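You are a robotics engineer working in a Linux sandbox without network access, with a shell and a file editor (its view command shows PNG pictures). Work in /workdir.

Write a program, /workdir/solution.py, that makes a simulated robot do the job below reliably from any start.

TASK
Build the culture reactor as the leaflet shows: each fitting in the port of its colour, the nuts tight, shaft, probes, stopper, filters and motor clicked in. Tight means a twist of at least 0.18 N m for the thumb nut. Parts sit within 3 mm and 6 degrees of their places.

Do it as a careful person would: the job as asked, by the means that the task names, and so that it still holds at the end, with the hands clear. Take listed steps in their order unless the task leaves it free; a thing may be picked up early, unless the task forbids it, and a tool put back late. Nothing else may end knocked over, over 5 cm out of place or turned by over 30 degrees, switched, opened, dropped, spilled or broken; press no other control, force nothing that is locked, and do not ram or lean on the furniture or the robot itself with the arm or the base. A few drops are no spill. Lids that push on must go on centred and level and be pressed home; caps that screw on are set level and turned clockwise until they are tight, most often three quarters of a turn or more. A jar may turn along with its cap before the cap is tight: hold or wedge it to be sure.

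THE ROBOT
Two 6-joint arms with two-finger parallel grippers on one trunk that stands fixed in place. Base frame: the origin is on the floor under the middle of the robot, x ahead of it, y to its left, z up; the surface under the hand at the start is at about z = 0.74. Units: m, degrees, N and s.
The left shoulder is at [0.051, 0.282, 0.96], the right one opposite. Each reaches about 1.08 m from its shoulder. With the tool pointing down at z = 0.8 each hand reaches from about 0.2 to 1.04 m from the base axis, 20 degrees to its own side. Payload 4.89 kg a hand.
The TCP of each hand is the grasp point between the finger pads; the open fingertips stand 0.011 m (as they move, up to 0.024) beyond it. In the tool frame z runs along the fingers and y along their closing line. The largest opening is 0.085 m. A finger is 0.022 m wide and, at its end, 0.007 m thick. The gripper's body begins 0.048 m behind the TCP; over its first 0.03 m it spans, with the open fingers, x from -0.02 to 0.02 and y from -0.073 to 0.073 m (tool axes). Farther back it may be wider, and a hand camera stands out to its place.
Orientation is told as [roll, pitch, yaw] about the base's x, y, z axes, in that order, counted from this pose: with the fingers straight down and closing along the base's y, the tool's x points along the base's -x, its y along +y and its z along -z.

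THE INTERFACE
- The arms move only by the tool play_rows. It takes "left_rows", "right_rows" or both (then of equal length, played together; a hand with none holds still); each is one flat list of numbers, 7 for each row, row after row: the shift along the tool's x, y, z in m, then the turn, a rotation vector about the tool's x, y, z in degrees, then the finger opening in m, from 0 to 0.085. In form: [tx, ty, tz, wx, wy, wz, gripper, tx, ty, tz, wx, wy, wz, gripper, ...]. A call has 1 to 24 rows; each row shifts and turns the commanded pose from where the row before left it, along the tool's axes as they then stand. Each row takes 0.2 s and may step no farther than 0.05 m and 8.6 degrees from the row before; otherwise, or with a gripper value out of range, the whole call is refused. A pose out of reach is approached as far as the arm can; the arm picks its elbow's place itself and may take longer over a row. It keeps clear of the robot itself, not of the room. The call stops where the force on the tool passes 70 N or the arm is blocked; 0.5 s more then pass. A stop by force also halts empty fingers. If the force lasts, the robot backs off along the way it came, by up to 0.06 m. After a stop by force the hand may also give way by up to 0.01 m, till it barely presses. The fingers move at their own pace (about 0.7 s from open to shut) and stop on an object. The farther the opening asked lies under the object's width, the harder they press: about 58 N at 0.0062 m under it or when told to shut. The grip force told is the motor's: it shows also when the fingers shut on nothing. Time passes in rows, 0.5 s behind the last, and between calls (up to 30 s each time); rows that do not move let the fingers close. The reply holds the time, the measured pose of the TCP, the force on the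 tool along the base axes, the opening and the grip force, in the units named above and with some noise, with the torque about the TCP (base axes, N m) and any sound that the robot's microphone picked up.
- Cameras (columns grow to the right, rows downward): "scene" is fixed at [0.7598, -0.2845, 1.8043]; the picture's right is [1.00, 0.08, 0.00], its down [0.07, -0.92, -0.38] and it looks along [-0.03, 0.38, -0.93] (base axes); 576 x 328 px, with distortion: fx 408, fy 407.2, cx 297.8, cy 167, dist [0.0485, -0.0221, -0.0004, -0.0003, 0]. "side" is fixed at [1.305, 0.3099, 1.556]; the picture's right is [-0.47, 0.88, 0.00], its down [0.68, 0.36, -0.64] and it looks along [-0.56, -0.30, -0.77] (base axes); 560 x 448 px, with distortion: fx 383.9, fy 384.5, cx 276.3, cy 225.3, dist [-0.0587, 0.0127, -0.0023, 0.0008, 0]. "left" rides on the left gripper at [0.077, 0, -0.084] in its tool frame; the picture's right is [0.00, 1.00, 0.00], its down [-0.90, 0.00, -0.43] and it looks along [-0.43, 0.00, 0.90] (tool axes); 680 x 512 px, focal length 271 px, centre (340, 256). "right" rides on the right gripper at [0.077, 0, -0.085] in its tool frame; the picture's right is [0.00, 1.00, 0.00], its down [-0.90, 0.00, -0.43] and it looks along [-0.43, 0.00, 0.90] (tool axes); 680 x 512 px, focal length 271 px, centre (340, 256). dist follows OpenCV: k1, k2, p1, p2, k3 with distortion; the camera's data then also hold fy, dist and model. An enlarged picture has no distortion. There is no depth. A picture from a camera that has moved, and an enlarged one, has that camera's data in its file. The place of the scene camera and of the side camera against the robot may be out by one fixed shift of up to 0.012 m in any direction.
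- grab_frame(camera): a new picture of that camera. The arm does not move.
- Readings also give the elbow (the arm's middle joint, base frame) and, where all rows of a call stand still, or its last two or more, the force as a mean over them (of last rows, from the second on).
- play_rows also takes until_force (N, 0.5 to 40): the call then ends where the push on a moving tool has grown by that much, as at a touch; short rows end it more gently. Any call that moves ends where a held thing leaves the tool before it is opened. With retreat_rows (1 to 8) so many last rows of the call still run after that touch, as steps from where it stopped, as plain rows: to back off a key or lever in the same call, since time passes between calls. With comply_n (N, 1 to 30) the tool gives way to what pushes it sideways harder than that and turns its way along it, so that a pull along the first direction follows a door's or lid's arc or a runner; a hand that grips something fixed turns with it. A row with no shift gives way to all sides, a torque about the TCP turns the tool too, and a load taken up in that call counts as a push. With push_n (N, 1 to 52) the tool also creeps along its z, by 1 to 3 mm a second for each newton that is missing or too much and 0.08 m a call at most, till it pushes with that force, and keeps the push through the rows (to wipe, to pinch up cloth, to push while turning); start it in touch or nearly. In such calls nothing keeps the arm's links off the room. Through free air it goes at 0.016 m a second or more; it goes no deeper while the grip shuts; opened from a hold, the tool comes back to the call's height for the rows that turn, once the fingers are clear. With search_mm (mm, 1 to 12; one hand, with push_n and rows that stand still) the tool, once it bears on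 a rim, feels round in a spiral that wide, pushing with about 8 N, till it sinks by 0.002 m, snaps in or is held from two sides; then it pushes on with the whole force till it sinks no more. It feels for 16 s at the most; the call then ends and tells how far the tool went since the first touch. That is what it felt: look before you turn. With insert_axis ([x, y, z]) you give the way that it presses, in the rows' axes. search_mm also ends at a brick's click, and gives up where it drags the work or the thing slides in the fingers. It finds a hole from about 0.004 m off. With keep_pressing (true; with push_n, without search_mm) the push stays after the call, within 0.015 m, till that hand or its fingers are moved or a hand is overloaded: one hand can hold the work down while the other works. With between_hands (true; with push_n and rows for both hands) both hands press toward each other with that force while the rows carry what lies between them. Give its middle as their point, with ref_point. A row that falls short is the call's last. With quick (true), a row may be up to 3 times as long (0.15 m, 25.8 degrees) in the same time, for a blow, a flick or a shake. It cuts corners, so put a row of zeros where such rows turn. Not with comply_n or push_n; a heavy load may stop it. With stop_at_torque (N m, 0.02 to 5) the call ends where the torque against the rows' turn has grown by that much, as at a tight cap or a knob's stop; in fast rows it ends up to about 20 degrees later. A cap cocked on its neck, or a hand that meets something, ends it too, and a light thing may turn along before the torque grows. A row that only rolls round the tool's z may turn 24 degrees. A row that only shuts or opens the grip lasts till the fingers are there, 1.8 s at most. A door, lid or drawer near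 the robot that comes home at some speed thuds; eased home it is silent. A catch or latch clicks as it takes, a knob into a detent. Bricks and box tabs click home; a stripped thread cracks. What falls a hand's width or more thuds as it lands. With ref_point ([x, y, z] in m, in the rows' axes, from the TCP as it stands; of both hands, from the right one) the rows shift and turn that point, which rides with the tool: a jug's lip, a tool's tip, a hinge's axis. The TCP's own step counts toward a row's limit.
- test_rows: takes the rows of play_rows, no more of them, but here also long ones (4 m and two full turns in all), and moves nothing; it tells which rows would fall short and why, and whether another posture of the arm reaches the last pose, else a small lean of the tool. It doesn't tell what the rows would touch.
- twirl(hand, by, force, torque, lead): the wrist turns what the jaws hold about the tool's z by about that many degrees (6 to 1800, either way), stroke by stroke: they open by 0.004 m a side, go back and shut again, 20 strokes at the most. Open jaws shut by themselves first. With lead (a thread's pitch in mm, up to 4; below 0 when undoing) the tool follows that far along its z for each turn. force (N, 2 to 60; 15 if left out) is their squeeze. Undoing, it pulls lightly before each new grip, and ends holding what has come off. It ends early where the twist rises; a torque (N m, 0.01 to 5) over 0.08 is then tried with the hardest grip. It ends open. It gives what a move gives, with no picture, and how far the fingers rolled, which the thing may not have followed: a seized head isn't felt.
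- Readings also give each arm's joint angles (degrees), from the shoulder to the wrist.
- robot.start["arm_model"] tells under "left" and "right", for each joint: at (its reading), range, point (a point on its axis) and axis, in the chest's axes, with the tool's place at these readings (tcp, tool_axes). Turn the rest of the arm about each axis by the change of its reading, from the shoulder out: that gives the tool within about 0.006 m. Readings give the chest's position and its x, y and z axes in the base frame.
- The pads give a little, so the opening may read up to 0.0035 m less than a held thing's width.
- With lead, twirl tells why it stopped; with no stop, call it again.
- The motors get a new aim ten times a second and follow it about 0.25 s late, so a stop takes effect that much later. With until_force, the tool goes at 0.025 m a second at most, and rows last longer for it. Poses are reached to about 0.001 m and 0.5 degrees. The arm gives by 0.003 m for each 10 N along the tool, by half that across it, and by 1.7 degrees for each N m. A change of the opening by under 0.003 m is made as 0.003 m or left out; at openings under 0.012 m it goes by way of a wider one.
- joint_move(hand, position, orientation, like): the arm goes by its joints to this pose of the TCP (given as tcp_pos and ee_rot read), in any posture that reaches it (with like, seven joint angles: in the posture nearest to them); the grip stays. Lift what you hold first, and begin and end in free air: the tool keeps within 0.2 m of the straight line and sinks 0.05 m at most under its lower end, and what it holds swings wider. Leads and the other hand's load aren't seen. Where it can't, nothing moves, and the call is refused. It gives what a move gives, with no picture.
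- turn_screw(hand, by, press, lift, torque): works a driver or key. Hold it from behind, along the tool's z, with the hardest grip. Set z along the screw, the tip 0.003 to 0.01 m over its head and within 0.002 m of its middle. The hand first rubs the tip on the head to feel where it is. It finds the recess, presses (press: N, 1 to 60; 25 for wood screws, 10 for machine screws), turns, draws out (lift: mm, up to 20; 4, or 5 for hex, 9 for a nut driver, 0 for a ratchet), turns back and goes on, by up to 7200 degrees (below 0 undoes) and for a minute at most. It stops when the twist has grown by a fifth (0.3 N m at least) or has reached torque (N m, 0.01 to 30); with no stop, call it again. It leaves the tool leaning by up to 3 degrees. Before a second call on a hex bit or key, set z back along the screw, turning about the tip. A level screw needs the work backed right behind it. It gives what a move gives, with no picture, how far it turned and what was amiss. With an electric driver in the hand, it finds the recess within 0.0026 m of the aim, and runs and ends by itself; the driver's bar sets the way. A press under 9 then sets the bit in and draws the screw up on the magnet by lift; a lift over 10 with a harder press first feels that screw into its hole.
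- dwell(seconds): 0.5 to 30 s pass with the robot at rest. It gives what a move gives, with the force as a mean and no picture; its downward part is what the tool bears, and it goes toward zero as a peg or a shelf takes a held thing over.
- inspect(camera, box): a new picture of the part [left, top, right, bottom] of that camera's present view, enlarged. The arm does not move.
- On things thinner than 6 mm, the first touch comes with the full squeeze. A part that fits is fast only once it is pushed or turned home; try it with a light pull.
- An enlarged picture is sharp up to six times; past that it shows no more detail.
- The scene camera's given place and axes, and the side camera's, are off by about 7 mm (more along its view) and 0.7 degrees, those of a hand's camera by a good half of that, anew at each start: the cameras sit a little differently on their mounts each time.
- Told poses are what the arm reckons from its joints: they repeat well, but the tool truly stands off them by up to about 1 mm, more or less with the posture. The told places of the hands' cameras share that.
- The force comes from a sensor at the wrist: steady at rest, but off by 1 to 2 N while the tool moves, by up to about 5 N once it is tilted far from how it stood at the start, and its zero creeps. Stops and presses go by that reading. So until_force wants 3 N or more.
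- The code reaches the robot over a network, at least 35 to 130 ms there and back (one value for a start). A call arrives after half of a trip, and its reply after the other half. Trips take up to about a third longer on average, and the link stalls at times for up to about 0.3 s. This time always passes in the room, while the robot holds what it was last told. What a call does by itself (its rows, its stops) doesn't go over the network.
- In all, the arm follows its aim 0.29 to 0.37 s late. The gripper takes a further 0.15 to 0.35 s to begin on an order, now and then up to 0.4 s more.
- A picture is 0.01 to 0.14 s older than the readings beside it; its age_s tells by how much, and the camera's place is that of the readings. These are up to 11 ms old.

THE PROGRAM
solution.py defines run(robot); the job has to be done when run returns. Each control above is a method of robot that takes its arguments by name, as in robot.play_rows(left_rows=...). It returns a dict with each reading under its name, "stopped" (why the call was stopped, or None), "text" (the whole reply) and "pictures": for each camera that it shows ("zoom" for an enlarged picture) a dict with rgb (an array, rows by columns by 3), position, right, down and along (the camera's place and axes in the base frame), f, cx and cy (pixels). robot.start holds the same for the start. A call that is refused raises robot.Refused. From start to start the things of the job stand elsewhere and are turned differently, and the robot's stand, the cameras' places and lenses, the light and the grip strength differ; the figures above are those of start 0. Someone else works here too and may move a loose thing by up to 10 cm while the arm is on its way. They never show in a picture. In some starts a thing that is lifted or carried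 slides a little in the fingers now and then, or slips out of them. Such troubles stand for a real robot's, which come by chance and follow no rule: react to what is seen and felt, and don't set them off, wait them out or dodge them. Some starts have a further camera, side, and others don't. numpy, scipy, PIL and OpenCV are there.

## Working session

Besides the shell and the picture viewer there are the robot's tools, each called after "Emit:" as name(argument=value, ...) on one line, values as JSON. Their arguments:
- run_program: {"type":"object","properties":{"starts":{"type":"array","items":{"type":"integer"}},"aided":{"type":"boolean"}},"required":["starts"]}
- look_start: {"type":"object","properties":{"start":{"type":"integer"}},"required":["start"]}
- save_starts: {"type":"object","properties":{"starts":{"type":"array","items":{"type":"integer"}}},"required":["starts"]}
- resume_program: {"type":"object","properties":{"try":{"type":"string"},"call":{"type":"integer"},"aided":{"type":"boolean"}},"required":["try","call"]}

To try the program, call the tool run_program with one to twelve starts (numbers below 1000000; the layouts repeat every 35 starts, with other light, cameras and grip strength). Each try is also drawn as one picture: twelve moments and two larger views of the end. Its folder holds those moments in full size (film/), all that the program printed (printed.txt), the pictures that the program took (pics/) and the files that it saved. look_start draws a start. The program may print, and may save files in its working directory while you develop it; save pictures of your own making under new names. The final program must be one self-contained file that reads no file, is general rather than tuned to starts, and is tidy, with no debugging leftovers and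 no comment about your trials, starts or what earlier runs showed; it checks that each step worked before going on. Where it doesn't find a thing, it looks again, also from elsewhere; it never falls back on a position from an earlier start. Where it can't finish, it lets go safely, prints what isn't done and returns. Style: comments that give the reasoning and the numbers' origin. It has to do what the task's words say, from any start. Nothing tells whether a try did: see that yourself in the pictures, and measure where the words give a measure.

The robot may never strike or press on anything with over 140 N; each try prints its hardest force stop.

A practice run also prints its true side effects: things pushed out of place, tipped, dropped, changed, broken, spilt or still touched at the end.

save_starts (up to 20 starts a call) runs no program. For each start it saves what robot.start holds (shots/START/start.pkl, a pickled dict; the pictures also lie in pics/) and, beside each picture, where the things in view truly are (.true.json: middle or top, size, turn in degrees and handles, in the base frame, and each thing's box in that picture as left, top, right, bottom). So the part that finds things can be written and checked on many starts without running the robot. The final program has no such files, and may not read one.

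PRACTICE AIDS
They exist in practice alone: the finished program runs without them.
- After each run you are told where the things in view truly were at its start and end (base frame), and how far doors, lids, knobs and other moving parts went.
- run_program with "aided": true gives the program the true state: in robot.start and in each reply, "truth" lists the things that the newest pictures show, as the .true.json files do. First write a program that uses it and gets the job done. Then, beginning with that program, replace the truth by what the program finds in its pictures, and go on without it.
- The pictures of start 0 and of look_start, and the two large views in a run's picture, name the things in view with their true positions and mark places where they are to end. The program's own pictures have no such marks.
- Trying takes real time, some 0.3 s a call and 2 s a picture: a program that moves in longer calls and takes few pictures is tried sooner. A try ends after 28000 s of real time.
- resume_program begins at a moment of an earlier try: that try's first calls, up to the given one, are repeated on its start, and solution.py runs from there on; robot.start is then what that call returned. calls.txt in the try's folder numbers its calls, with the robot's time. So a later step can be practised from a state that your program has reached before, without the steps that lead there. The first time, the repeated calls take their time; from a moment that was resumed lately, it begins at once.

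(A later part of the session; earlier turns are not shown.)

```bash
cd /workdir/dev; cat p7_job.py; cat devrun.py
```

```text
from p6_hand import *


# ---------------------------------------------------------------- the whole job

# Points of the bench that the left hand looks at, with its yaw and lean; the right hand's are mirrored.
SURVEY = ((0.62, 0.38, 0, -8), (0.98, 0.36, 0, 14), (0.92, 0.10, -30, 14), (0.68, 0.08, -90, -8),
          (0.42, 0.08, -150, -8), (0.40, 0.30, -150, -8))
NEAR = 0.805  # from this distance to the base's middle, the arm works all three studs with the fingers down
ATTEMPTS = 7
CLICKS = ('stirrer shaft', 'blanking stopper', 'temperature probe', 'oxygen probe', 'acidity probe', 'filter', 'motor')
FITTINGS = {'blanking stopper': ('black', 14), 'temperature probe': ('yellow', 60), 'oxygen probe': ('blue', 70),
            'acidity probe': ('red', 70), 'vent condenser': ('orange', 40), 'air pipe': ('green', 75)}  # port, stem

# The leaflet's steps: the part, what it goes on, and its Seat. The lower rings are let go early,
# where the palm is still clear of the shaft's top, and slide down the rest.
STEPS = [('stirrer shaft', 'base', (0, 0, BEARING_FLOOR), 18, 0),
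         ('steel impeller', 'stirrer shaft', (0, 0, 18), 103, 26),
         ('spacer sleeve', 'stirrer shaft', (0, 0, 37), 84, 14),
         ('plastic impeller', 'stirrer shaft', (0, 0, 57), 64, 0),
         ('head plate', 'base', (0, 0, VESSEL_TOP), 38, 0),
         *[('thumb nut', 'base', (*round_about(STUD_CIRCLE, a), VESSEL_TOP + PLATE_TOP), 16, 6) for a in STUD_ANGLES],
         ('drive coupling', 'stirrer shaft', (0, 0, 107), 14, 0),
         *[(name, 'head plate', (*round_about(PORT_CIRCLE, PORTS[port]), COLLAR_TOP - stem), stem, 0)
           for name, (port, stem) in FITTINGS.items()],
         ('filter', 'vent condenser', (0, 0, 77), 9, 0),
         ('filter', 'air pipe', (0, 0, 112), 9, 0),
         ('motor', 'head plate', (0, 0, 13), 29, 0)]


class Job:
    def __init__(self, robot):
        self.robot, self.world = robot, World()
        self.hands = [Hand(robot, side, self.world) for side in ('left', 'right')]
        self.base, self.builder = self.world.one('base'), None
        self.ready = False  # whether the base is within reach and measured
        self.surveys, self.fitted = 0, []

    def use(self, hand):
        """Only one hand is over the bench at a time."""
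        for other in self.hands:
            if other is not hand:
                other.park()
        return hand

    def on_bench(self):
        """The small parts that lie about."""
        return [t for t in self.world.things if t.kind and not t.carrier and t.name not in BIG
                and not any(hand.held is t for hand in self.hands)]

    # ---- finding things

    def survey(self):
        """Pictures of the whole bench from 0.48 m above it, each time from somewhat different places."""
        views, aside = [], 0.06 * heading(135 * self.surveys) * (self.surveys > 0)
        self.surveys += 1
        for hand in sorted(self.hands, key=lambda hand: hand is (self.builder or self.hands[0])):
            for x, y, yaw, lean in SURVEY:
                point = aside + (x, y * hand.sign, TABLE)
                T = viewpoint(point, yaw * hand.sign, lean, 8, 0.48 / math.cos(math.radians(lean + 8)))
                if hand.linkage.reaches(T):
                    self.use(hand).go(T, grip=OPEN)
                    hand.move(still=1)
                    views.append(hand.picture([140, 0, 540, 301]))  # the part that is clear of the fingers
        return views

    def find_lost(self):
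        for again in range(3):
            if not any(thing.lost for thing in self.world.things):
                break
            self.ready &= not self.base.lost
            if again:  # one part may have been taken for another
                for thing in self.on_bench():
                    thing.lost = True
            views = self.survey()
            find_big_things(views, self.world)
            find_small_parts(views, self.world, usual=self.surveys == 1)
            log('survey', [(t.name[:5], mm(t.middle[:2])) for t in self.world.things[1:] if t.name in BIG], 'LOST' * any(t.lost for t in self.world.things), [t.name for t in self.world.things if t.lost], views)  # dev

    def take_stock(self):
        for hand in self.hands:
            hand.rise(CRUISE + 0.01 - hand.aim[2, 3])
        self.find_lost()
        rack = self.world.one('rack')
        self.builder = min(self.hands, key=lambda hand: max(flat_distance(self.base.middle, hand.linkage.foot),
                                                            flat_distance(rack.middle, hand.linkage.foot) - 0.06))

    def measure_base(self, yaws):
        """Measures the base; from several sides, also how the camera sits on its mount."""
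        hand, (seen, others) = self.use(self.builder), self.world.whole(self.base)
        top = apply(seen.T, (0, 0, VESSEL_TOP * MM))
        outward = bearing(top - hand.linkage.foot)
        views = [hand.peer(self.base, top, 0.1, distance, outward + yaw, slant)
                 for yaw, (distance, slant) in zip(yaws, itertools.cycle([(0.19, 25), (0.28, 10)]))]
        seen.T = best_poses(seen, spins(seen.T, range(-12, 13, 2)), views, others, shift_grid(0.015, 1.5 * MM), 1.5 * MM)[0]
        if agreement(seen, views, others, tolerance=1.5 * MM)[0][0] < PRESENT:
            hand.miss(self.base, 'the base is not where it was')
        arms = [hand] if len(views) > 2 else []
        refine({seen: freedom(3 * MM, yaw=2)}, views, others, (2 * MM, *FINE, 0.3 * MM), arms)
        log('base', mm(seen.T[:3, 3]), '%.2f' % bearing(seen.T[:, 0]), dm(self.base.T, seen.T), 'agree %.2f %.2f' % (agreement(seen, views, others)[0][0], agreement(seen, views, others, tolerance=1.5 * MM)[0][0]), dm(np.eye(4), hand.camera_fix), *[(seen, v) for v in views])  # dev
        hand.calibrated |= bool(arms)
        self.world.move(self.base, seen.T)

    # ---- making room

    def free_spots(self, thing, ignore=()):
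        """Places on the bench within reach of the building arm, those that are roomy and near the part first."""
        foot, radius = self.builder.linkage.foot, thing.shape.ball[1]
        grid = np.mgrid[0.3:1:0.015, -0.5:0.6:0.015].reshape(2, -1).T
        bench = self.world.bench.astype(np.float32)
        grid = grid[[0.4 < flat_distance(p, foot) < 0.89 and cv2.pointPolygonTest(bench, p, True) > radius + 0.01 for p in grid]]
        skins = [apply(t.T, t.shape.skin[::3])[:, :2] for t in self.world.apart_from(thing, *ignore)]
        room = KDTree(np.concatenate(skins)).query(grid)[0] - radius
        merit = np.minimum(room, 0.08) - 0.1 * np.linalg.norm(grid - thing.middle[:2], axis=1)
        spots = []
        for k in np.argsort(-merit):
            if room[k] > 0.006 and all(flat_distance(grid[k], spot) > 0.05 for spot in spots):
                spots.append(grid[k])
        return spots[:16]

    def rack_seat(self, thing):
        return Seat(self.world.one('rack'), rack_place(thing.name), RACK_TOP - RACK_FLOOR)

    def placings(self, hand, thing, grasp, spot, new=lambda T: True):
        """The seats in which the hand can set the part down with that grasp: first standing, then lying."""
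        kind, opening = thing.kind, thing.kind.width + RELEASE
        if spot is None:
            if hand.puts(thing, grasp, self.rack_seat(thing)) is not None:
                yield self.rack_seat(thing)
            return
        rests = [np.eye(4)] if kind.stands else []
        if not kind.period:  # turned so that the fingers' closing line is level
            rests += list(spins(min(kind.rests, key=lambda T: abs(T[2, 2])), np.array([90, 270]) - bearing(grasp[:3, 1])))
        for rest in rests:
            frames = np.array([standing(*spot, yaw=yaw) @ rest for yaw in ALL_ROUND])
            for frame in hand.stances(frames[list(map(new, frames))], grasp, opening, HOVER, thing):
                yield Seat(None, frame)
                if rest[2, 2] > 0.9 and not kind.keyed:
                    break

    def relocation(self, thing, suits, spots):
        """A hand, a grasp and a seat that suits, on one of the spots; the spot None is the part's hole in the rack."""
        def way(T):
            return tuple(np.round(3 * T[:3, 1 if thing.kind.keyed else 2]))
        takes = {}
        for hand in self.hands:  # with the fingers as nearly straight down as may be, a few for each lean
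            every = sorted(hand.takes(thing), key=lambda grasp: round((thing.T @ grasp)[2, 2], 2))
            leans = itertools.groupby(every, lambda grasp: round(grasp[2, 2], 2))
            takes[hand] = [grasp for _, same in leans for grasp in itertools.islice(same, 2 if thing.kind.keyed else 3)]
        for spot in spots:
            tried = set()
            for hand in sorted(self.hands, key=lambda hand: hand is not self.builder):
                for grasp in takes[hand]:
                    for seat in self.placings(hand, thing, grasp, spot, lambda T: way(T) not in tried):
                        if way(seat.T) not in tried and suits(seat.T):
                            return hand, grasp, seat
                        tried.add(way(seat.T))
        return None

    def resting_spots(self, thing):
        return [None] * (thing.name in RACK and not thing.carrier) + self.free_spots(thing)

    def relocate(self, thing, suits, spots=None):
        """Sets the part down in a pose that suits, if there is a way to."""
        view = None
        for _ in range(3):  # the plan is made again once the hand that is to take the part has measured it
            found = self.relocation(thing, suits, spots or self.resting_spots(thing))
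            if not found:
                return False
            hand, grasp, seat = found
            if view and view.arm is hand:
                break
            view = self.use(hand).examine(thing)
        log('relocate', thing.name, hand.side, mm(seat.T[:2, 3]), 'lean %.0f' % angle(-grasp[:3, 2], UP), 'tilt %.0f to %.0f' % (thing.tilt, angle(seat.T[:3, 2], UP)))  # dev
        hand.pick(thing, grasp, view)
        hand.release(seat, hand.place(seat))
        return True

    def put_down(self, hand):
        """Puts the held part back in the rack or on a free spot, in any way that its grasp allows."""
        thing = hand.held
        seats = (seat for spot in self.resting_spots(thing) for seat in self.placings(hand, thing, inverse(hand.hold), spot))
        seat = next(seats, None)
        if seat is None:
            raise Trouble(f'there is nowhere to put the {thing.name} down')
        log('put down', thing.name, mm(seat.T[:3, 3]))  # dev
        self.use(hand).release(seat, hand.place(seat))

    def clear_away(self, things, points):
        """Moves the things to where they are well away from all the points."""
        tree = KDTree(points[:, :2])
        for thing in things:
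            if not self.relocate(thing, lambda T: tree.query(apply(T, thing.shape.skin)[:, :2])[0].min() > 0.04):
                raise Trouble(f'the {thing.name} cannot be moved out of the way')

    def make_room(self, thing, suits):
        """Clears the spot with the fewest small parts on it, of those to which the part could then be moved."""
        small = [t for t in self.on_bench() if t is not thing]
        everything, radius = self.world.things, thing.shape.ball[1]

        def blockers(spot):
            return [t for t in small if flat_distance(t.middle, spot) < radius + t.shape.ball[1] + 0.01]
        for spot in sorted(self.free_spots(thing, small), key=lambda spot: len(blockers(spot))):
            self.world.things = self.world.apart_from(*blockers(spot))
            found = self.relocation(thing, suits, [spot])
            self.world.things = everything
            if found:
                self.clear_away(blockers(spot), shift_grid(radius, 0.01) + (*spot, 0))
                return self.relocate(thing, suits, [spot])
        return False

    def could(self, thing, seat, steepest):
        """A test of whether the building hand could take the part to the seat from a given pose."""
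        def test(T):
            before, thing.T = thing.T, T
            grasp = self.builder.plan(thing, seat, steepest)
            thing.T = before
            return grasp is not None
        return test

    def draw_base_near(self):
        """Finds the shortest slide that brings the base within reach, clears its way and slides it."""
        base, foot, options = self.base, self.builder.linkage.foot, []
        if flat_distance(base.middle, foot) < NEAR + 0.012 or self.world.one('head plate').carrier:
            return
        things = [t for t in self.world.apart_from(base) if not t.carrier]
        skins = [apply(inverse(base.T), apply(t.T, t.shape.skin[::3]))[:, :2] for t in things]
        for shift in shift_grid(0.22, 0.01):
            if NEAR - 0.04 < flat_distance(base.middle + shift, foot) < NEAR:
                way = np.linspace(0.2, 1, 5)[:, None, None] * (shift @ base.T[:3, :3])[:2]
                blockers = [t for t, skin in zip(things, skins) if within(skin - way, base.shape.box[:, :2], 0.012).any()]
                if all(t.kind for t in blockers):
                    options.append((np.linalg.norm(shift) + 0.05 * len(blockers), shift, blockers))
        if not options:
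            raise Trouble('there is no room to bring the base within reach')
        _, shift, blockers = min(options, key=lambda option: option[0])
        log('draw', mm(shift), [t.name for t in blockers])  # dev
        self.clear_away(blockers, np.concatenate([apply(base.T, base.shape.skin) + k * shift for k in (0.5, 1)]))
        self.measure_base([0])
        self.builder.drag(base, shift)

    def draw_plate_near(self, plate):
        """Pulls the plate, which no hand can lift from where it lies, as far toward an arm as its way is clear."""
        hand = min(self.hands, key=lambda hand: flat_distance(plate.middle, hand.linkage.foot))
        far = flat_distance(plate.middle, hand.linkage.foot)
        self.use(hand).examine(plate)
        for shift in sorted(shift_grid(0.1, 0.02), key=lambda shift: flat_distance(plate.middle + shift, hand.linkage.foot)):
            if flat_distance(plate.middle + shift, hand.linkage.foot) > far - 0.02:
                return
            way = raised(line(plate.T, shifted(plate.T, shift)), 0.01)
            if self.world.room(plate.shape, way, [plate]).min() > 0.01 and hand.pull(plate, shift):
                log('pulled', mm(shift))  # dev
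                raise Trouble('the head plate had to be pulled nearer')

    # ---- building

    def fetch(self, thing, seat):
        """Gets the part into the building hand, in a grasp that serves for the seat."""
        hand = self.builder
        direct = self.could(thing, seat, thing.kind.lean)
        for _ in range(5):
            if direct(thing.T):
                view = self.use(hand).examine(thing)
                grasp = hand.plan(thing, seat, thing.kind.lean)
                if grasp is not None:
                    log('pick', thing.name, 'lean %.0f' % angle(-grasp[:3, 2], UP), mm(grasp[:3, 3]))  # dev
                    return hand.pick(thing, grasp, view)
            if self.relocate(thing, direct) or self.make_room(thing, direct):
                continue
            if thing.kind.keyed:
                self.draw_plate_near(thing)
            # Failing that, it is first laid so that it can be stood up from there.
            stand = self.rack_seat(thing) if thing.name in RACK else Seat(None, standing(*self.free_spots(thing)[0]))
            if thing.tilt < 25 or not self.relocate(thing, self.could(thing, stand, 60)):
                break
        for hand in self.hands:
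            hand.shunned.clear()
        raise Trouble(f'there is no way to bring the {thing.name} to its place')

    def fit_in(self, thing, seat):
        """Takes the step up from wherever it stands: the part loose, in the hand, or in its seat."""
        hand = self.builder
        if thing.carrier is not seat.host:
            if hand.held is not thing:
                self.fetch(thing, seat)
            spin = self.use(hand).place(seat)
            if thing.name in CLICKS and not hand.clicked() and angle(hand.aim[:3, 2], -UP) < 8:
                hand.push(28)  # with much more it would slide in the fingers
                log('  push', hand.force, hand.heard)  # dev
            hand.release(seat, spin)
        if thing.name in CLICKS and not hand.clicked():
            self.use(hand).press(thing)
        if thing.name == 'thumb nut':
            self.use(hand).tighten(thing)
        self.use(hand).confirm(thing, seat)
        if thing.name in CLICKS and not hand.clicked():
            raise Trouble(f'the {thing.name} did not click')
        self.fitted.append(thing)

    def choose(self, name):
        """The part of that name to go on with: one already under way, else the nearest."""
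        parts = [t for t in self.world.named(name) if t not in self.fitted and not t.lost]
        if not parts:
            raise Trouble(f'the {name} cannot be found')
        return min(parts, key=lambda t: (t is not self.builder.held, t not in self.world.laden(self.base),
                                         flat_distance(t.middle, self.builder.linkage.foot)))

    def step(self, name, host, at, depth, short):
        seat = Seat(self.world.one(host), pose(np.array(at) * MM), depth, short)
        for attempt in range(ATTEMPTS):
            try:
                if attempt:
                    self.find_lost()
                for hand in self.hands:  # a part in the hand gets one more try as it is held
                    if hand.held and (hand is not self.builder or hand.held.name != name or attempt % 2 == 0):
                        self.put_down(hand)
                if not self.ready or attempt == 3:
                    self.draw_base_near()
                    self.measure_base([0, 80, 150, -150, -80])
                    self.ready = True
                return self.fit_in(self.choose(name), seat)
            except (Trouble, self.robot.Refused) as trouble:
                print(f'{name}, attempt {attempt + 1}: {trouble}')
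                log('TROUBLE', trouble)  # dev
        raise Trouble(f'the {name} could not be fitted')

    def stages(self):
        return [self.take_stock, *[functools.partial(self.step, *step) for step in STEPS]]
"""dev wrapper: log to file, overlays, checkpoints"""
import faulthandler, os, pickle, sys, time, traceback, glob, resource
import p1_kin
from p7_job import *
from dv import overlay, pack
cv2.setNumThreads(1); np.set_printoptions(precision=2, suppress=True)
class Counted:
    truth = []
    def __init__(s, robot, n=0): s.r, s.n, s.start, s.Refused, s.t = robot, n, robot.start, robot.Refused, robot.start.get('t', 0)
    def __getattr__(s, name):
        f = getattr(s.r, name)
        def call(**k):
            s.n += 1; r = f(**k); s.t = r.get('t', s.t); s.truth = r.get('truth') or s.truth
            h = [l for l in r.get('text', '').split('\n') if 'heard' in l]
            if h: p1_kin.log('    ', *h)
            return r
        return call
def fresh(job):
    for h in job.hands: h.shunned = []
    for t in job.world.things:
        if t.name in KINDS: t.kind = KINDS[t.name]; t.shape = t.kind.shape
        if t.name == 'base': t.shape = base_shape()
    job.__dict__.setdefault('done', {})
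def nut_test(job, R):
    h = job.builder
    for nut in job.world.named('thumb nut'):
        grasp = pose((0, 0, 7 * MM + tip_length(nut.kind.width)), FINGERS_DOWN)
        frames = spins(nut.T, ALL_ROUND); frames = frames[np.abs(h.linkage.joints(frames @ grasp)[0][:, 5]) < 2.3]
        T = h.stance(frames, grasp, .034, .03, nut) @ grasp
        h.go(raised(T, .025), grip=.034); h.steer(raised(T, .012)); h.steer(T); h.move(grip=0, still=3); out = []; A = h.at
        for k in range(14):
            h.play([h.aim @ pose(rotation=turn(UP, 1))], still=2); out.append('%.1f:%.2f' % (motion(A, h.at)[5], -h.torque[2]))
            if -h.torque[2] > .3: break
        p1_kin.log('NUT', *out); h.move(grip=.034, still=2); h.rise(.04)
def main(robot, limit=4000, resume=None, last=99, after=None, hooks={}):
    faulthandler.dump_traceback_later(limit, exit=True)
    tag = os.path.basename(os.getcwd()); d = '/workdir/log/%s' % tag; os.makedirs(d, exist_ok=True); f = open(d + '/log.txt', 'w'); R = Counted(robot); count = [0]
    def write(*a):
        out = []
        for x in a:
            if isinstance(x, tuple) and len(x) == 2 and isinstance(x[1], View):
                count[0] += 1; out.append('#%d' % count[0])
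                c = [t for t in R.truth if t['name'].endswith(x[0].name)]
                if c and x is a[-1]:
                    part = job.world.one(x[0].name); mid = apply(x[0].T, part.shape.ball[0])
                    t = min(c, key=lambda t: np.linalg.norm(t['centre'] - mid)); out.append('true-seen %s tilt %s' % (mm(t['centre'] - mid), t['tilt']))
                im = overlay(x[1], [x[0]], [t for t in job.world.things if t.name != x[0].name]); cv2.imwrite('%s/%03d.jpg' % (d, count[0]), im, [1, 85])
                pickle.dump((a[0], x[0].name, x[0].T, pack(x[1]), state(), R.truth), open('%s/v%03d.pkl' % (d, count[0]), 'wb'))
            elif isinstance(x, list) and x and isinstance(x[0], View):
                pickle.dump(([pack(v) for v in x], state()), open('%s/sv%d.pkl' % (d, job.surveys), 'wb'))
            else: out.append(str(x))
        print('%d/%.0fs' % (R.n, R.t), *out, file=f, flush=True)
    def state(): return [(t.name, t.T, t.lost, t.carrier and job.world.things.index(t.carrier)) for t in job.world.things]
    def attach(r):
        job.robot = r
        for h in job.hands: h.robot = r
    p1_kin.LOG[:] = [write]; first = 0
    if resume:
        job, first, R.n = pickle.load(open('/workdir/log/%s.pkl' % resume, 'rb')); fresh(job); attach(R)
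    else: job = Job(R)
    try:
        for k, stage in list(enumerate(job.stages()))[first:last + 1]:
            write('== stage', k, getattr(stage, 'args', [''])[0], 'cpu %.0f' % time.process_time()); stage()
            if k in hooks: hooks[k](job, R)
            attach(None); pickle.dump((job, k + 1, R.n), open('%s/%d.pkl' % (d, k + 1), 'wb')); attach(R)
        if after: after(job, R)
        if last == 99: job.builder.park(); write('DONE')
    except Exception: write(traceback.format_exc()[-900:])
    write('end cpu %.0f mem %d' % (time.process_time(), resource.getrusage(0).ru_maxrss / 1024))
```

```bash
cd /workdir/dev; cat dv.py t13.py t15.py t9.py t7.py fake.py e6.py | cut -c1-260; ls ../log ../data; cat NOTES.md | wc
```

```text
"""offline helpers"""
import pickle, time, sys
from p5_survey import *
from mont import mont
from tr import truth
class FA:
    def __init__(s, side): s.side = side; s.camera_fix = np.eye(4); s.opening = .085; s.at = np.eye(4); s.calibrated = False
def mkview(l, arm):
    arm.at, arm.opening = l['at'], l['opening']; T = l['told']
    return View(dict(position=T[:3, 3], right=T[:3, 0], down=T[:3, 1], along=T[:3, 2], f=l['f'], cx=l['centre'][0], cy=l['centre'][1], rgb=cv2.imdecode(l['jpg'], 1)), arm)
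def load(s):
    arms = {k: FA(k) for k in ('left', 'right')}
    return [mkview(l, arms[l['side']]) for l in pickle.load(open('/workdir/data/sv_%d.pkl' % s, 'rb'))], arms
def overlay(v, things, others=(), k=1, gap=None):
    im = cv2.resize(np.ascontiguousarray(v.rgb[:, :, ::-1]), None, fx=k, fy=k, interpolation=cv2.INTER_CUBIC)
    for t in things:
        for u in v.outline(t, [o for o in [*things, *others] if o is not t], gap or 7 * v.pixel(t.middle) / k)[1]:
            cv2.circle(im, tuple(np.round(((u + .5) * k - .5) * 16).astype(int).tolist()), 10, (255, 0, 255), -1, cv2.LINE_AA, 4)
    return im
def fixtxt(a): return '%s mm %s deg' % (np.round(a.camera_fix[:3, 3] * 1e3, 1), np.round(Rotation.from_matrix(a.camera_fix[:3, :3]).as_rotvec(degrees=True), 2))
def pack(v): return dict(side=v.arm.side, told=v.told, f=v.f, centre=v.centre, jpg=cv2.imencode('.jpg', v.rgb, [1, 96])[1], at=v.hand.T, opening=v.arm.opening if v.hand.shape is hand_shape(round(v.arm.opening / MM)) else .085, fix=v.arm.camera_fix)
def restore(state):
    w = World()
    for t, (n, T, lost, c) in zip(w.things, state): t.T, t.lost, t.carrier = T, lost, None if c is None else w.things[c]
    return w
def replay(tag, k):
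    what, name, T, l, state, tr = pickle.load(open('/workdir/log/%s/v%03d.pkl' % (tag, k), 'rb')); a = FA(l['side']); a.camera_fix = l['fix']
    return name, T, mkview(l, a), restore(state), tr
from dv import *
from p7_job import *
for k, kind in KINDS.items(): print(k, [round(angle(T[:3, 2], UP)) for T in kind.rests])
for k in (53, 59, 68):
    name, T, v, w, tr = replay('019_start7', k)
    thing = min(w.named(name), key=lambda t: np.linalg.norm(t.T[:3, 3] - T[:3, 3])); others = w.apart_from(thing)
    print(k, mm(thing.middle), [t for t in tr if t['name'] == name])
    for tilt in sorted({round(angle(T[:3, 2], UP)) for T in thing.kind.rests}):
        poses = [shifted(T, thing.middle * (1, 1, 0)) for T in resting_poses(thing.kind, usual=False) if round(angle(T[:3, 2], UP)) == tilt]
        seen, gain = fit_part(name, poses, [v], others, 12 * MM)
        print('  ', tilt, len(poses), mm(seen.middle), 'gain %.3f' % gain, agreement(seen, [v], others), 'yaw %.0f' % bearing(seen.T[:3, 2]))
"""first surveys against the truth"""
from dv import *
from p7_job import *
import p1_kin, glob, p5_survey
cv2.setNumThreads(1)
def first(f):
    L = pickle.load(open(f, 'rb')); L = L[0] if isinstance(L, tuple) else L; arms = {k: FA(k) for k in ('left', 'right')}
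    return [mkview(l, arms[l['side']]) for l in L]
files = sorted(glob.glob('/workdir/log/0[12]*/sv1.pkl'))
for f in files[int(sys.argv[1])::2]:
    s = int(f.split('start')[1].split('/')[0]); V = first(f); w = World(); gains = {}
    p1_kin.LOG[:] = [lambda *a: gains.__setitem__(tuple(a[2]), a[3].split()[-1])]
    t0 = time.process_time(); find_big_things(V, w); find_small_parts(V, w, True); T = truth(s % 35); out = []
    for t in w.things[1:]:
        c = [x for x in T if x['name'].endswith(t.name)]
        if t.lost: out.append(t.name + ' LOST')
        elif c and min(flat_distance(x['centre'], t.middle) for x in c) > .006: out.append(t.name + ' WRONG')
    print(f.split('/')[3], 'cpu %.0f' % (time.process_time() - t0), *out, '|', *['%s %s' % (t.name[:4], gains.get(tuple(mm(t.middle)), '')[1:]) for t in w.things if t.kind and not t.lost and t.name not in RACK and t.name != 'head plate'], flush=True)
"""list all logged views of a kind of check, per part"""
from dv import *
import glob, re, collections
def views(what, pat='*'):
    for d in sorted(glob.glob('/workdir/log/%s' % pat)):
        for l in open(d + '/log.txt'):
            m = re.match(r'\S+ %s .*#(\d+)' % what, l)
            if m: yield d.split('/')[-1], int(m.group(1)), l
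if __name__ == '__main__':
    S = collections.defaultdict(list)
    for tag, k, l in views(sys.argv[1], sys.argv[2]):
        name = pickle.load(open('/workdir/log/%s/v%03d.pkl' % (tag, k), 'rb'))[1]
        S[name].append(re.search(r'(?:hold|agree) (-?[\d.]+)', l).group(1))
    for n, s in S.items(): print(n, ' '.join(sorted(s)))
"""offline planning check on a saved survey: which parts can go in directly, which need relocation"""
import os; os.environ['OMP_NUM_THREADS'] = os.environ['OPENBLAS_NUM_THREADS'] = '1'
from dv import *
from p7_job import *
import p1_kin, builtins, io, contextlib
from fake import Fake
cv2.setNumThreads(1)
def stock(s):
    job = Job(Fake(s)); w = job.world
    try: state, w.bench = pickle.load(open('/workdir/data/s_%d.pkl' % s, 'rb'))
    except FileNotFoundError:
        V, arms = load(s); find_big_things(V, w); find_small_parts(V, w, True)
        state = [(t.name, t.T, t.lost, t.carrier and w.things.index(t.carrier)) for t in w.things]; pickle.dump((state, w.bench), open('/workdir/data/s_%d.pkl' % s, 'wb'))
    for t, (n, T, lost, c) in zip(w.things, state): t.T, t.lost, t.carrier = T, lost, None if c is None else w.things[c]
    return job
class Blank:
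    def __init__(s, arm): s.arm = arm
def dry(job):
    H = Hand
    H.picture = lambda s, box: Blank(s); H.fit = lambda s, t, *a: (t.moved(t.T), 1); H.accept = lambda s, *a: None; H.study_hold = lambda s: None; H.sight = lambda s, seat: None; H.confirm = lambda s, *a: None; H.clicked = lambda s: s.heard == 'x'
    def mb(s, yaws):
        h, b = s.use(s.builder), s.base; top = b.T[:3, 3] + .11 * UP
        for k, y in enumerate(yaws): h.peer(b, top, .1, (.19, .28)[k % 2], bearing(top - h.linkage.foot) + y, (25, 10)[k % 2])
    Job.measure_base = mb; Job.find_lost = lambda s: None
    pick, press = H.pick, H.press
    def pk(s, t, g, v): s.robot.width = t.kind.width; return pick(s, t, g, v)
    def pr(s, t): press(s, t); s.heard = 'x'
    if not hasattr(H, 'patched'): H.pick = pk; H.press = pr; H.patched = 1
    with contextlib.redirect_stdout(io.StringIO()):
        for st in job.stages(): st()
        job.builder.park()
if __name__ == '__main__':
    import p7_job; p7_job.ATTEMPTS = 2
    for s in map(int, sys.argv[1:]):
        job = stock(s); out = [t.name + ' LOST' for t in job.world.things if t.lost]; t0 = time.process_time()
        p1_kin.LOG[:] = [lambda *a: out.append(' '.join(map(str, (a[1][:5], a[2][5:]) if a[0] == 'pick' else ('MOVE', a[1][:5], a[2][0], a[4][5:]) if a[0] == 'relocate' else a))) if a[0] in ('relocate', 'draw', 'TROUBLE') or a[0] == 'pick' and a[2] != 'lean 0'
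        try: dry(job)
        except Trouble as e: out.append('FAIL ' + str(e))
        print(s, job.builder.side, 'cpu %.0f rows %d' % (time.process_time() - t0, job.builder.robot.n), ' | '.join(out), flush=True)
"""stub robot: checks row limits and reach only"""
import pickle
from p1_kin import *
class Fake:
    class Refused(Exception): pass
    def __init__(s, start=0):
        s.start = pickle.load(open('/workdir/shots/%d/start.pkl' % start, 'rb')); s.r = {k: v for k, v in s.start.items() if k != 'pictures'}; s.r['stopped'] = None; s.r['text'] = ''
        s.T = {h: pose(s.r[h + '_tcp_pos'], Rotation.from_euler('xyz', s.r[h + '_ee_rot'], degrees=True).as_matrix() @ FINGERS_DOWN) for h in ('left', 'right')}; s.n = 0; s.width = 0
    def play_rows(s, **k):
        for h, sg in (('left', 1), ('right', -1)):
            if h + '_rows' in k:
                rows = np.reshape(k[h + '_rows'], (-1, 7)); assert 1 <= len(rows) <= 24
                for r in rows:
                    assert np.linalg.norm(r[:3]) <= .05 and np.linalg.norm(r[3:6]) <= (24 if np.abs(r[[0, 1, 2, 3, 4]]).max() == 0 else 8.6) and 0 <= r[6] <= .085, r
                    s.T[h] = s.T[h] @ pose(r[:3], Rotation.from_rotvec(r[3:6], degrees=True).as_matrix()); s.n += 1
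                    q = Linkage((.06, .42 * sg, .96)).joints(s.T[h])[0][0]; assert q[2] > .1 and abs(q[5]) < 2.97, q
                s.r[h + '_tcp_pos'] = s.T[h][:3, 3]; s.r[h + '_ee_rot'] = Rotation.from_matrix(s.T[h][:3, :3] @ FINGERS_DOWN).as_euler('xyz', degrees=True); s.r[h + '_opening'] = r[6] or s.width
        return dict(s.r)
    def inspect(s, camera, box): return dict(pictures=dict(zoom=s.start['pictures'][camera]))
    def twirl(s, **k): return dict(s.r, stopped='torque')
"""drop experiment: how do parts land when let go from a height (truth needed)"""
from devrun import *
import p1_kin, random
def drops(job, R):
    w = job.world; rng = random.Random(int(abs(job.base.middle[0]) * 1e5)); log = p1_kin.log
    def truth():
        R.grab_frame(camera='scene'); return list(R.truth)
    rollers = [t for t in w.things if t.name in ('thumb nut', 'spacer sleeve', 'drive coupling')]
    rest = [t for t in w.things if t.kind and t not in rollers and t.name != 'head plate']
    gone = set(t for t in w.things if t.lost)
    for n, thing in enumerate(rollers * 4 + rest):
        if thing in gone: continue
        try:
            hand = next((h for h in sorted(job.hands, key=lambda h: h is not job.builder) if next(h.takes(thing, 0 if thing.tilt < 25 else 60), None) is not None), None)
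            if hand is None: continue
            view = job.use(hand).examine(thing); grasp = next(hand.takes(thing, 0 if thing.tilt < 25 else 60), None)
            if grasp is None: continue
            inrack = thing.carrier is not None; start = thing.T
            hand.pick(thing, grasp, view)
            h = rng.choice([.015, .04, .09, .17] if n >= 10 else [.015, .04, .04, .09]); v = rng.choice([0, .15])
            for spot in job.free_spots(thing):
                low = apply(thing.T, thing.shape.skin)[:, 2].min()
                T = shifted(hand.aim, np.array([*(spot - thing.middle[:2]), TABLE + h - low])); d = heading(rng.uniform(0, 360)) * (v * .2)
                path = np.array([shifted(T, d * k) for k in range(-3, 3)])
                if hand.linkage.reaches(path) and hand.laden_room(path, .06).min() > .008 and hand.room(path, .06).min() > .002: break
            hand.go(path[0]); rows = []
            for k, (A, B) in enumerate(zip(path, path[1:])): rows += [*motion(A, B), 0 if k < 1 else thing.kind.width + .02]
            hand.read(R.play_rows(**{hand.side + '_rows': [round(float(x), 6) for x in rows]})); hand.aim = path[-1]; hand.held = None; hand.grip = thing.kind.width + .02
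            hand.rise(.08); R.dwell(seconds=3)
            before = [t.middle for t in w.named(thing.name) if t is not thing]
            hand.park(); c = [t for t in truth() if t['name'] == thing.name and all(flat_distance(t['centre'], b) > .012 for b in before)]
            c = min(c, key=lambda t: flat_distance(t['centre'], spot), default=None)
            log('DROP', thing.name, 'h', h, 'v', v, 'went %.0f z %.0f tilt %s' % (flat_distance(c['centre'], spot) * 1e3, c['centre'][2] * 1e3, c['tilt']) if c else 'unseen')
            thing.T = standing(*(c['centre'][:2] if c else spot))
            if not c or c['tilt'] > 5 or c['centre'][2] > .76 or thing not in rollers: gone.add(thing)
        except Trouble as e:
            log('TROUBLE', e); gone.add(thing)
            for h in job.hands:
                if h.held: h.held = None; h.move(grip=OPEN, still=2)
    for t in gone: t.lost, t.carrier = True, None
    views = job.survey(); job.builder.park(); tr = truth()
    pickle.dump(([pack(v) for v in views], [(t.name, t.T, t.lost, t.carrier and w.things.index(t.carrier)) for t in w.things], w.bench, tr), open('/workdir/data/fallen_%s.pkl' % os.path.basename(os.getcwd()), 'wb'))
../data:
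fallen_020_start12.pkl
fallen_020_start14.pkl
fallen_020_start17.pkl
fallen_020_start19.pkl
fallen_020_start20.pkl
ov_16.pkl
ov_22.pkl
ov_9.pkl
s_1.pkl
s_13.pkl
s_22.pkl
s_26.pkl
s_4.pkl
s_9.pkl
sv_1.pkl
sv_13.pkl
sv_22.pkl
sv_26.pkl
sv_4.pkl
sv_9.pkl
w_1.pkl
w_13.pkl
w_22.pkl
w_26.pkl
w_4.pkl
w_9.pkl

../log:
013_start26
013_start9
014_start26
016_start26
018_start0
018_start22
018_start26
018_start3
018_start7
018_start9
019_start11
019_start2
019_start22
019_start5
019_start7
019_start8
020_start12
020_start14
020_start17
020_start19
020_start20
021_start8
     29     853    5174
```

```bash
cd /workdir; grep -h DROP log/020*/log.txt | cut -d' ' -f3- | sort | awk '{printf "%s; ", $0} END {print ""}' | sed 's/ went/→/g; s/thumb nut/nut/g; s/drive coupling/coup/g; s/spacer sleeve/slv/g'
```

```text
acidity probe h 0.015 v 0→ 1 z 795 tilt 0; acidity probe h 0.015 v 0→ 329 z 799 tilt 0; acidity probe h 0.015 v 0.15→ 281 z 799 tilt 0; acidity probe h 0.17 v 0→ 401 z 799 tilt 0; acidity probe h 0.17 v 0.15→ 228 z 799 tilt 0; air pipe h 0.015 v 0→ 375 z 804 tilt 0; air pipe h 0.04 v 0→ 2 z 800 tilt 0; air pipe h 0.04 v 0→ 250 z 804 tilt 0; air pipe h 0.04 v 0→ 260 z 804 tilt 0; air pipe h 0.09 v 0.15→ 438 z 804 tilt 0; blanking stopper h 0.015 v 0.15→ 205 z 749 tilt 90; blanking stopper h 0.04 v 0→ 83 z 749 tilt 90; blanking stopper h 0.09 v 0.15→ 20 z 749 tilt 90; coup h 0.015 v 0→ 9 z 749 tilt 0; coup h 0.015 v 0.15→ 19 z 749 tilt 0; coup h 0.015 v 0.15→ 36 z 749 tilt 0; coup h 0.015 v 0.15→ 47 z 749 tilt 0; coup h 0.04 v 0→ 28 z 750 tilt 90; coup h 0.04 v 0→ 34 z 750 tilt 90; coup h 0.04 v 0→ 9 z 749 tilt 0; coup h 0.09 v 0.15→ 21 z 750 tilt 90; coup h 0.09 v 0.15→ 48 z 749 tilt 0; coup h 0.17 v 0.15→ 100 z 749 tilt 0; filter h 0.015 v 0 unseen; filter h 0.015 v 0 unseen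; filter h 0.04 v 0 unseen; filter h 0.04 v 0 unseen; motor h 0.015 v 0 unseen; motor h 0.015 v 0.15 unseen; motor h 0.04 v 0 unseen; oxygen probe h 0.015 v 0→ 391 z 799 tilt 0; oxygen probe h 0.015 v 0.15→ 434 z 799 tilt 0; oxygen probe h 0.09 v 0→ 294 z 799 tilt 0; oxygen probe h 0.17 v 0→ 363 z 799 tilt 0; oxygen probe h 0.17 v 0.15→ 152 z 748 tilt 87; plastic impeller h 0.015 v 0.15→ 28 z 750 tilt 110; plastic impeller h 0.015 v 0.15→ 93 z 765 tilt 1; plastic impeller h 0.04 v 0→ 37 z 750 tilt 0; plastic impeller h 0.09 v 0→ 26 z 750 tilt 0; plastic impeller h 0.17 v 0.15→ 160 z 750 tilt 0; slv h 0.015 v 0→ 0 z 750 tilt 0; slv h 0.015 v 0→ 14 z 748 tilt 90; slv h 0.04 v 0→ 0 z 750 tilt 0; slv h 0.04 v 0→ 1 z 750 tilt 0; slv h 0.04 v 0→ 1 z 750 tilt 0; slv h 0.04 v 0.15→ 1 z 750 tilt 0; slv h 0.04 v 0.15→ 15 z 750 tilt 0; slv h 0.04 v 0.15→ 36 z 750 tilt 0; slv h 0.09 v 0→ 1 z 750 tilt 0; slv h 0.09 v 0→ 1 z 750 tilt 0; steel impeller h 0.015 v 0→ 1 z 750 tilt 0; steel impeller h 0.015 v 0→ 237 z 750 tilt 0; steel impeller h 0.015 v 0→ 5 z 750 tilt 0; steel impeller h 0.015 v 0→ 7 z 750 tilt 0; steel impeller h 0.09 v 0.15→ 32 z 750 tilt 0; stirrer shaft h 0.015 v 0→ 364 z 804 tilt 0; stirrer shaft h 0.04 v 0.15→ 51 z 745 tilt 90; stirrer shaft h 0.09 v 0.15→ 231 z 804 tilt 0; stirrer shaft h 0.09 v 0.15→ 29 z 745 tilt 90; stirrer shaft h 0.17 v 0.15→ 454 z 804 tilt 0; temperature probe h 0.04 v 0→ 179 z 794 tilt 0; temperature probe h 0.04 v 0.15→ 5 z 749 tilt 87; temperature probe h 0.09 v 0→ 331 z 794 tilt 0; temperature probe h 0.09 v 0.15→ 280 z 794 tilt 0; temperature probe h 0.17 v 0→ 419 z 794 tilt 0; nut h 0.015 v 0→ 1 z 749 tilt 0; nut h 0.015 v 0→ 2 z 749 tilt 0; nut h 0.015 v 0→ 21 z 749 tilt 0; nut h 0.015 v 0.15→ 21 z 751 tilt 50; nut h 0.015 v 0.15→ 31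 z 749 tilt 0; nut h 0.04 v 0→ 2 z 789 tilt 0; nut h 0.04 v 0→ 29 z 753 tilt 90; nut h 0.04 v 0.15→ 19 z 751 tilt 50; nut h 0.04 v 0.15→ 43 z 749 tilt 0; nut h 0.04 v 0.15→ 48 z 749 tilt 0; nut h 0.04 v 0.15→ 56 z 753 tilt 90; nut h 0.04 v 0.15→ 76 z 749 tilt 180; nut h 0.04 v 0.15→ 90 z 790 tilt 0; nut h 0.09 v 0→ 1 z 749 tilt 0; nut h 0.09 v 0→ 48 z 749 tilt 180; nut h 0.09 v 0.15→ 45 z 749 tilt 0; vent condenser h 0.015 v 0→ 252 z 787 tilt 0; vent condenser h 0.015 v 0→ 298 z 787 tilt 0; vent condenser h 0.015 v 0.15→ 16 z 749 tilt 85; vent condenser h 0.09 v 0.15→ 363 z 787 tilt 0; vent condenser h 0.09 v 0.15→ 380 z 787 tilt 0; 
```

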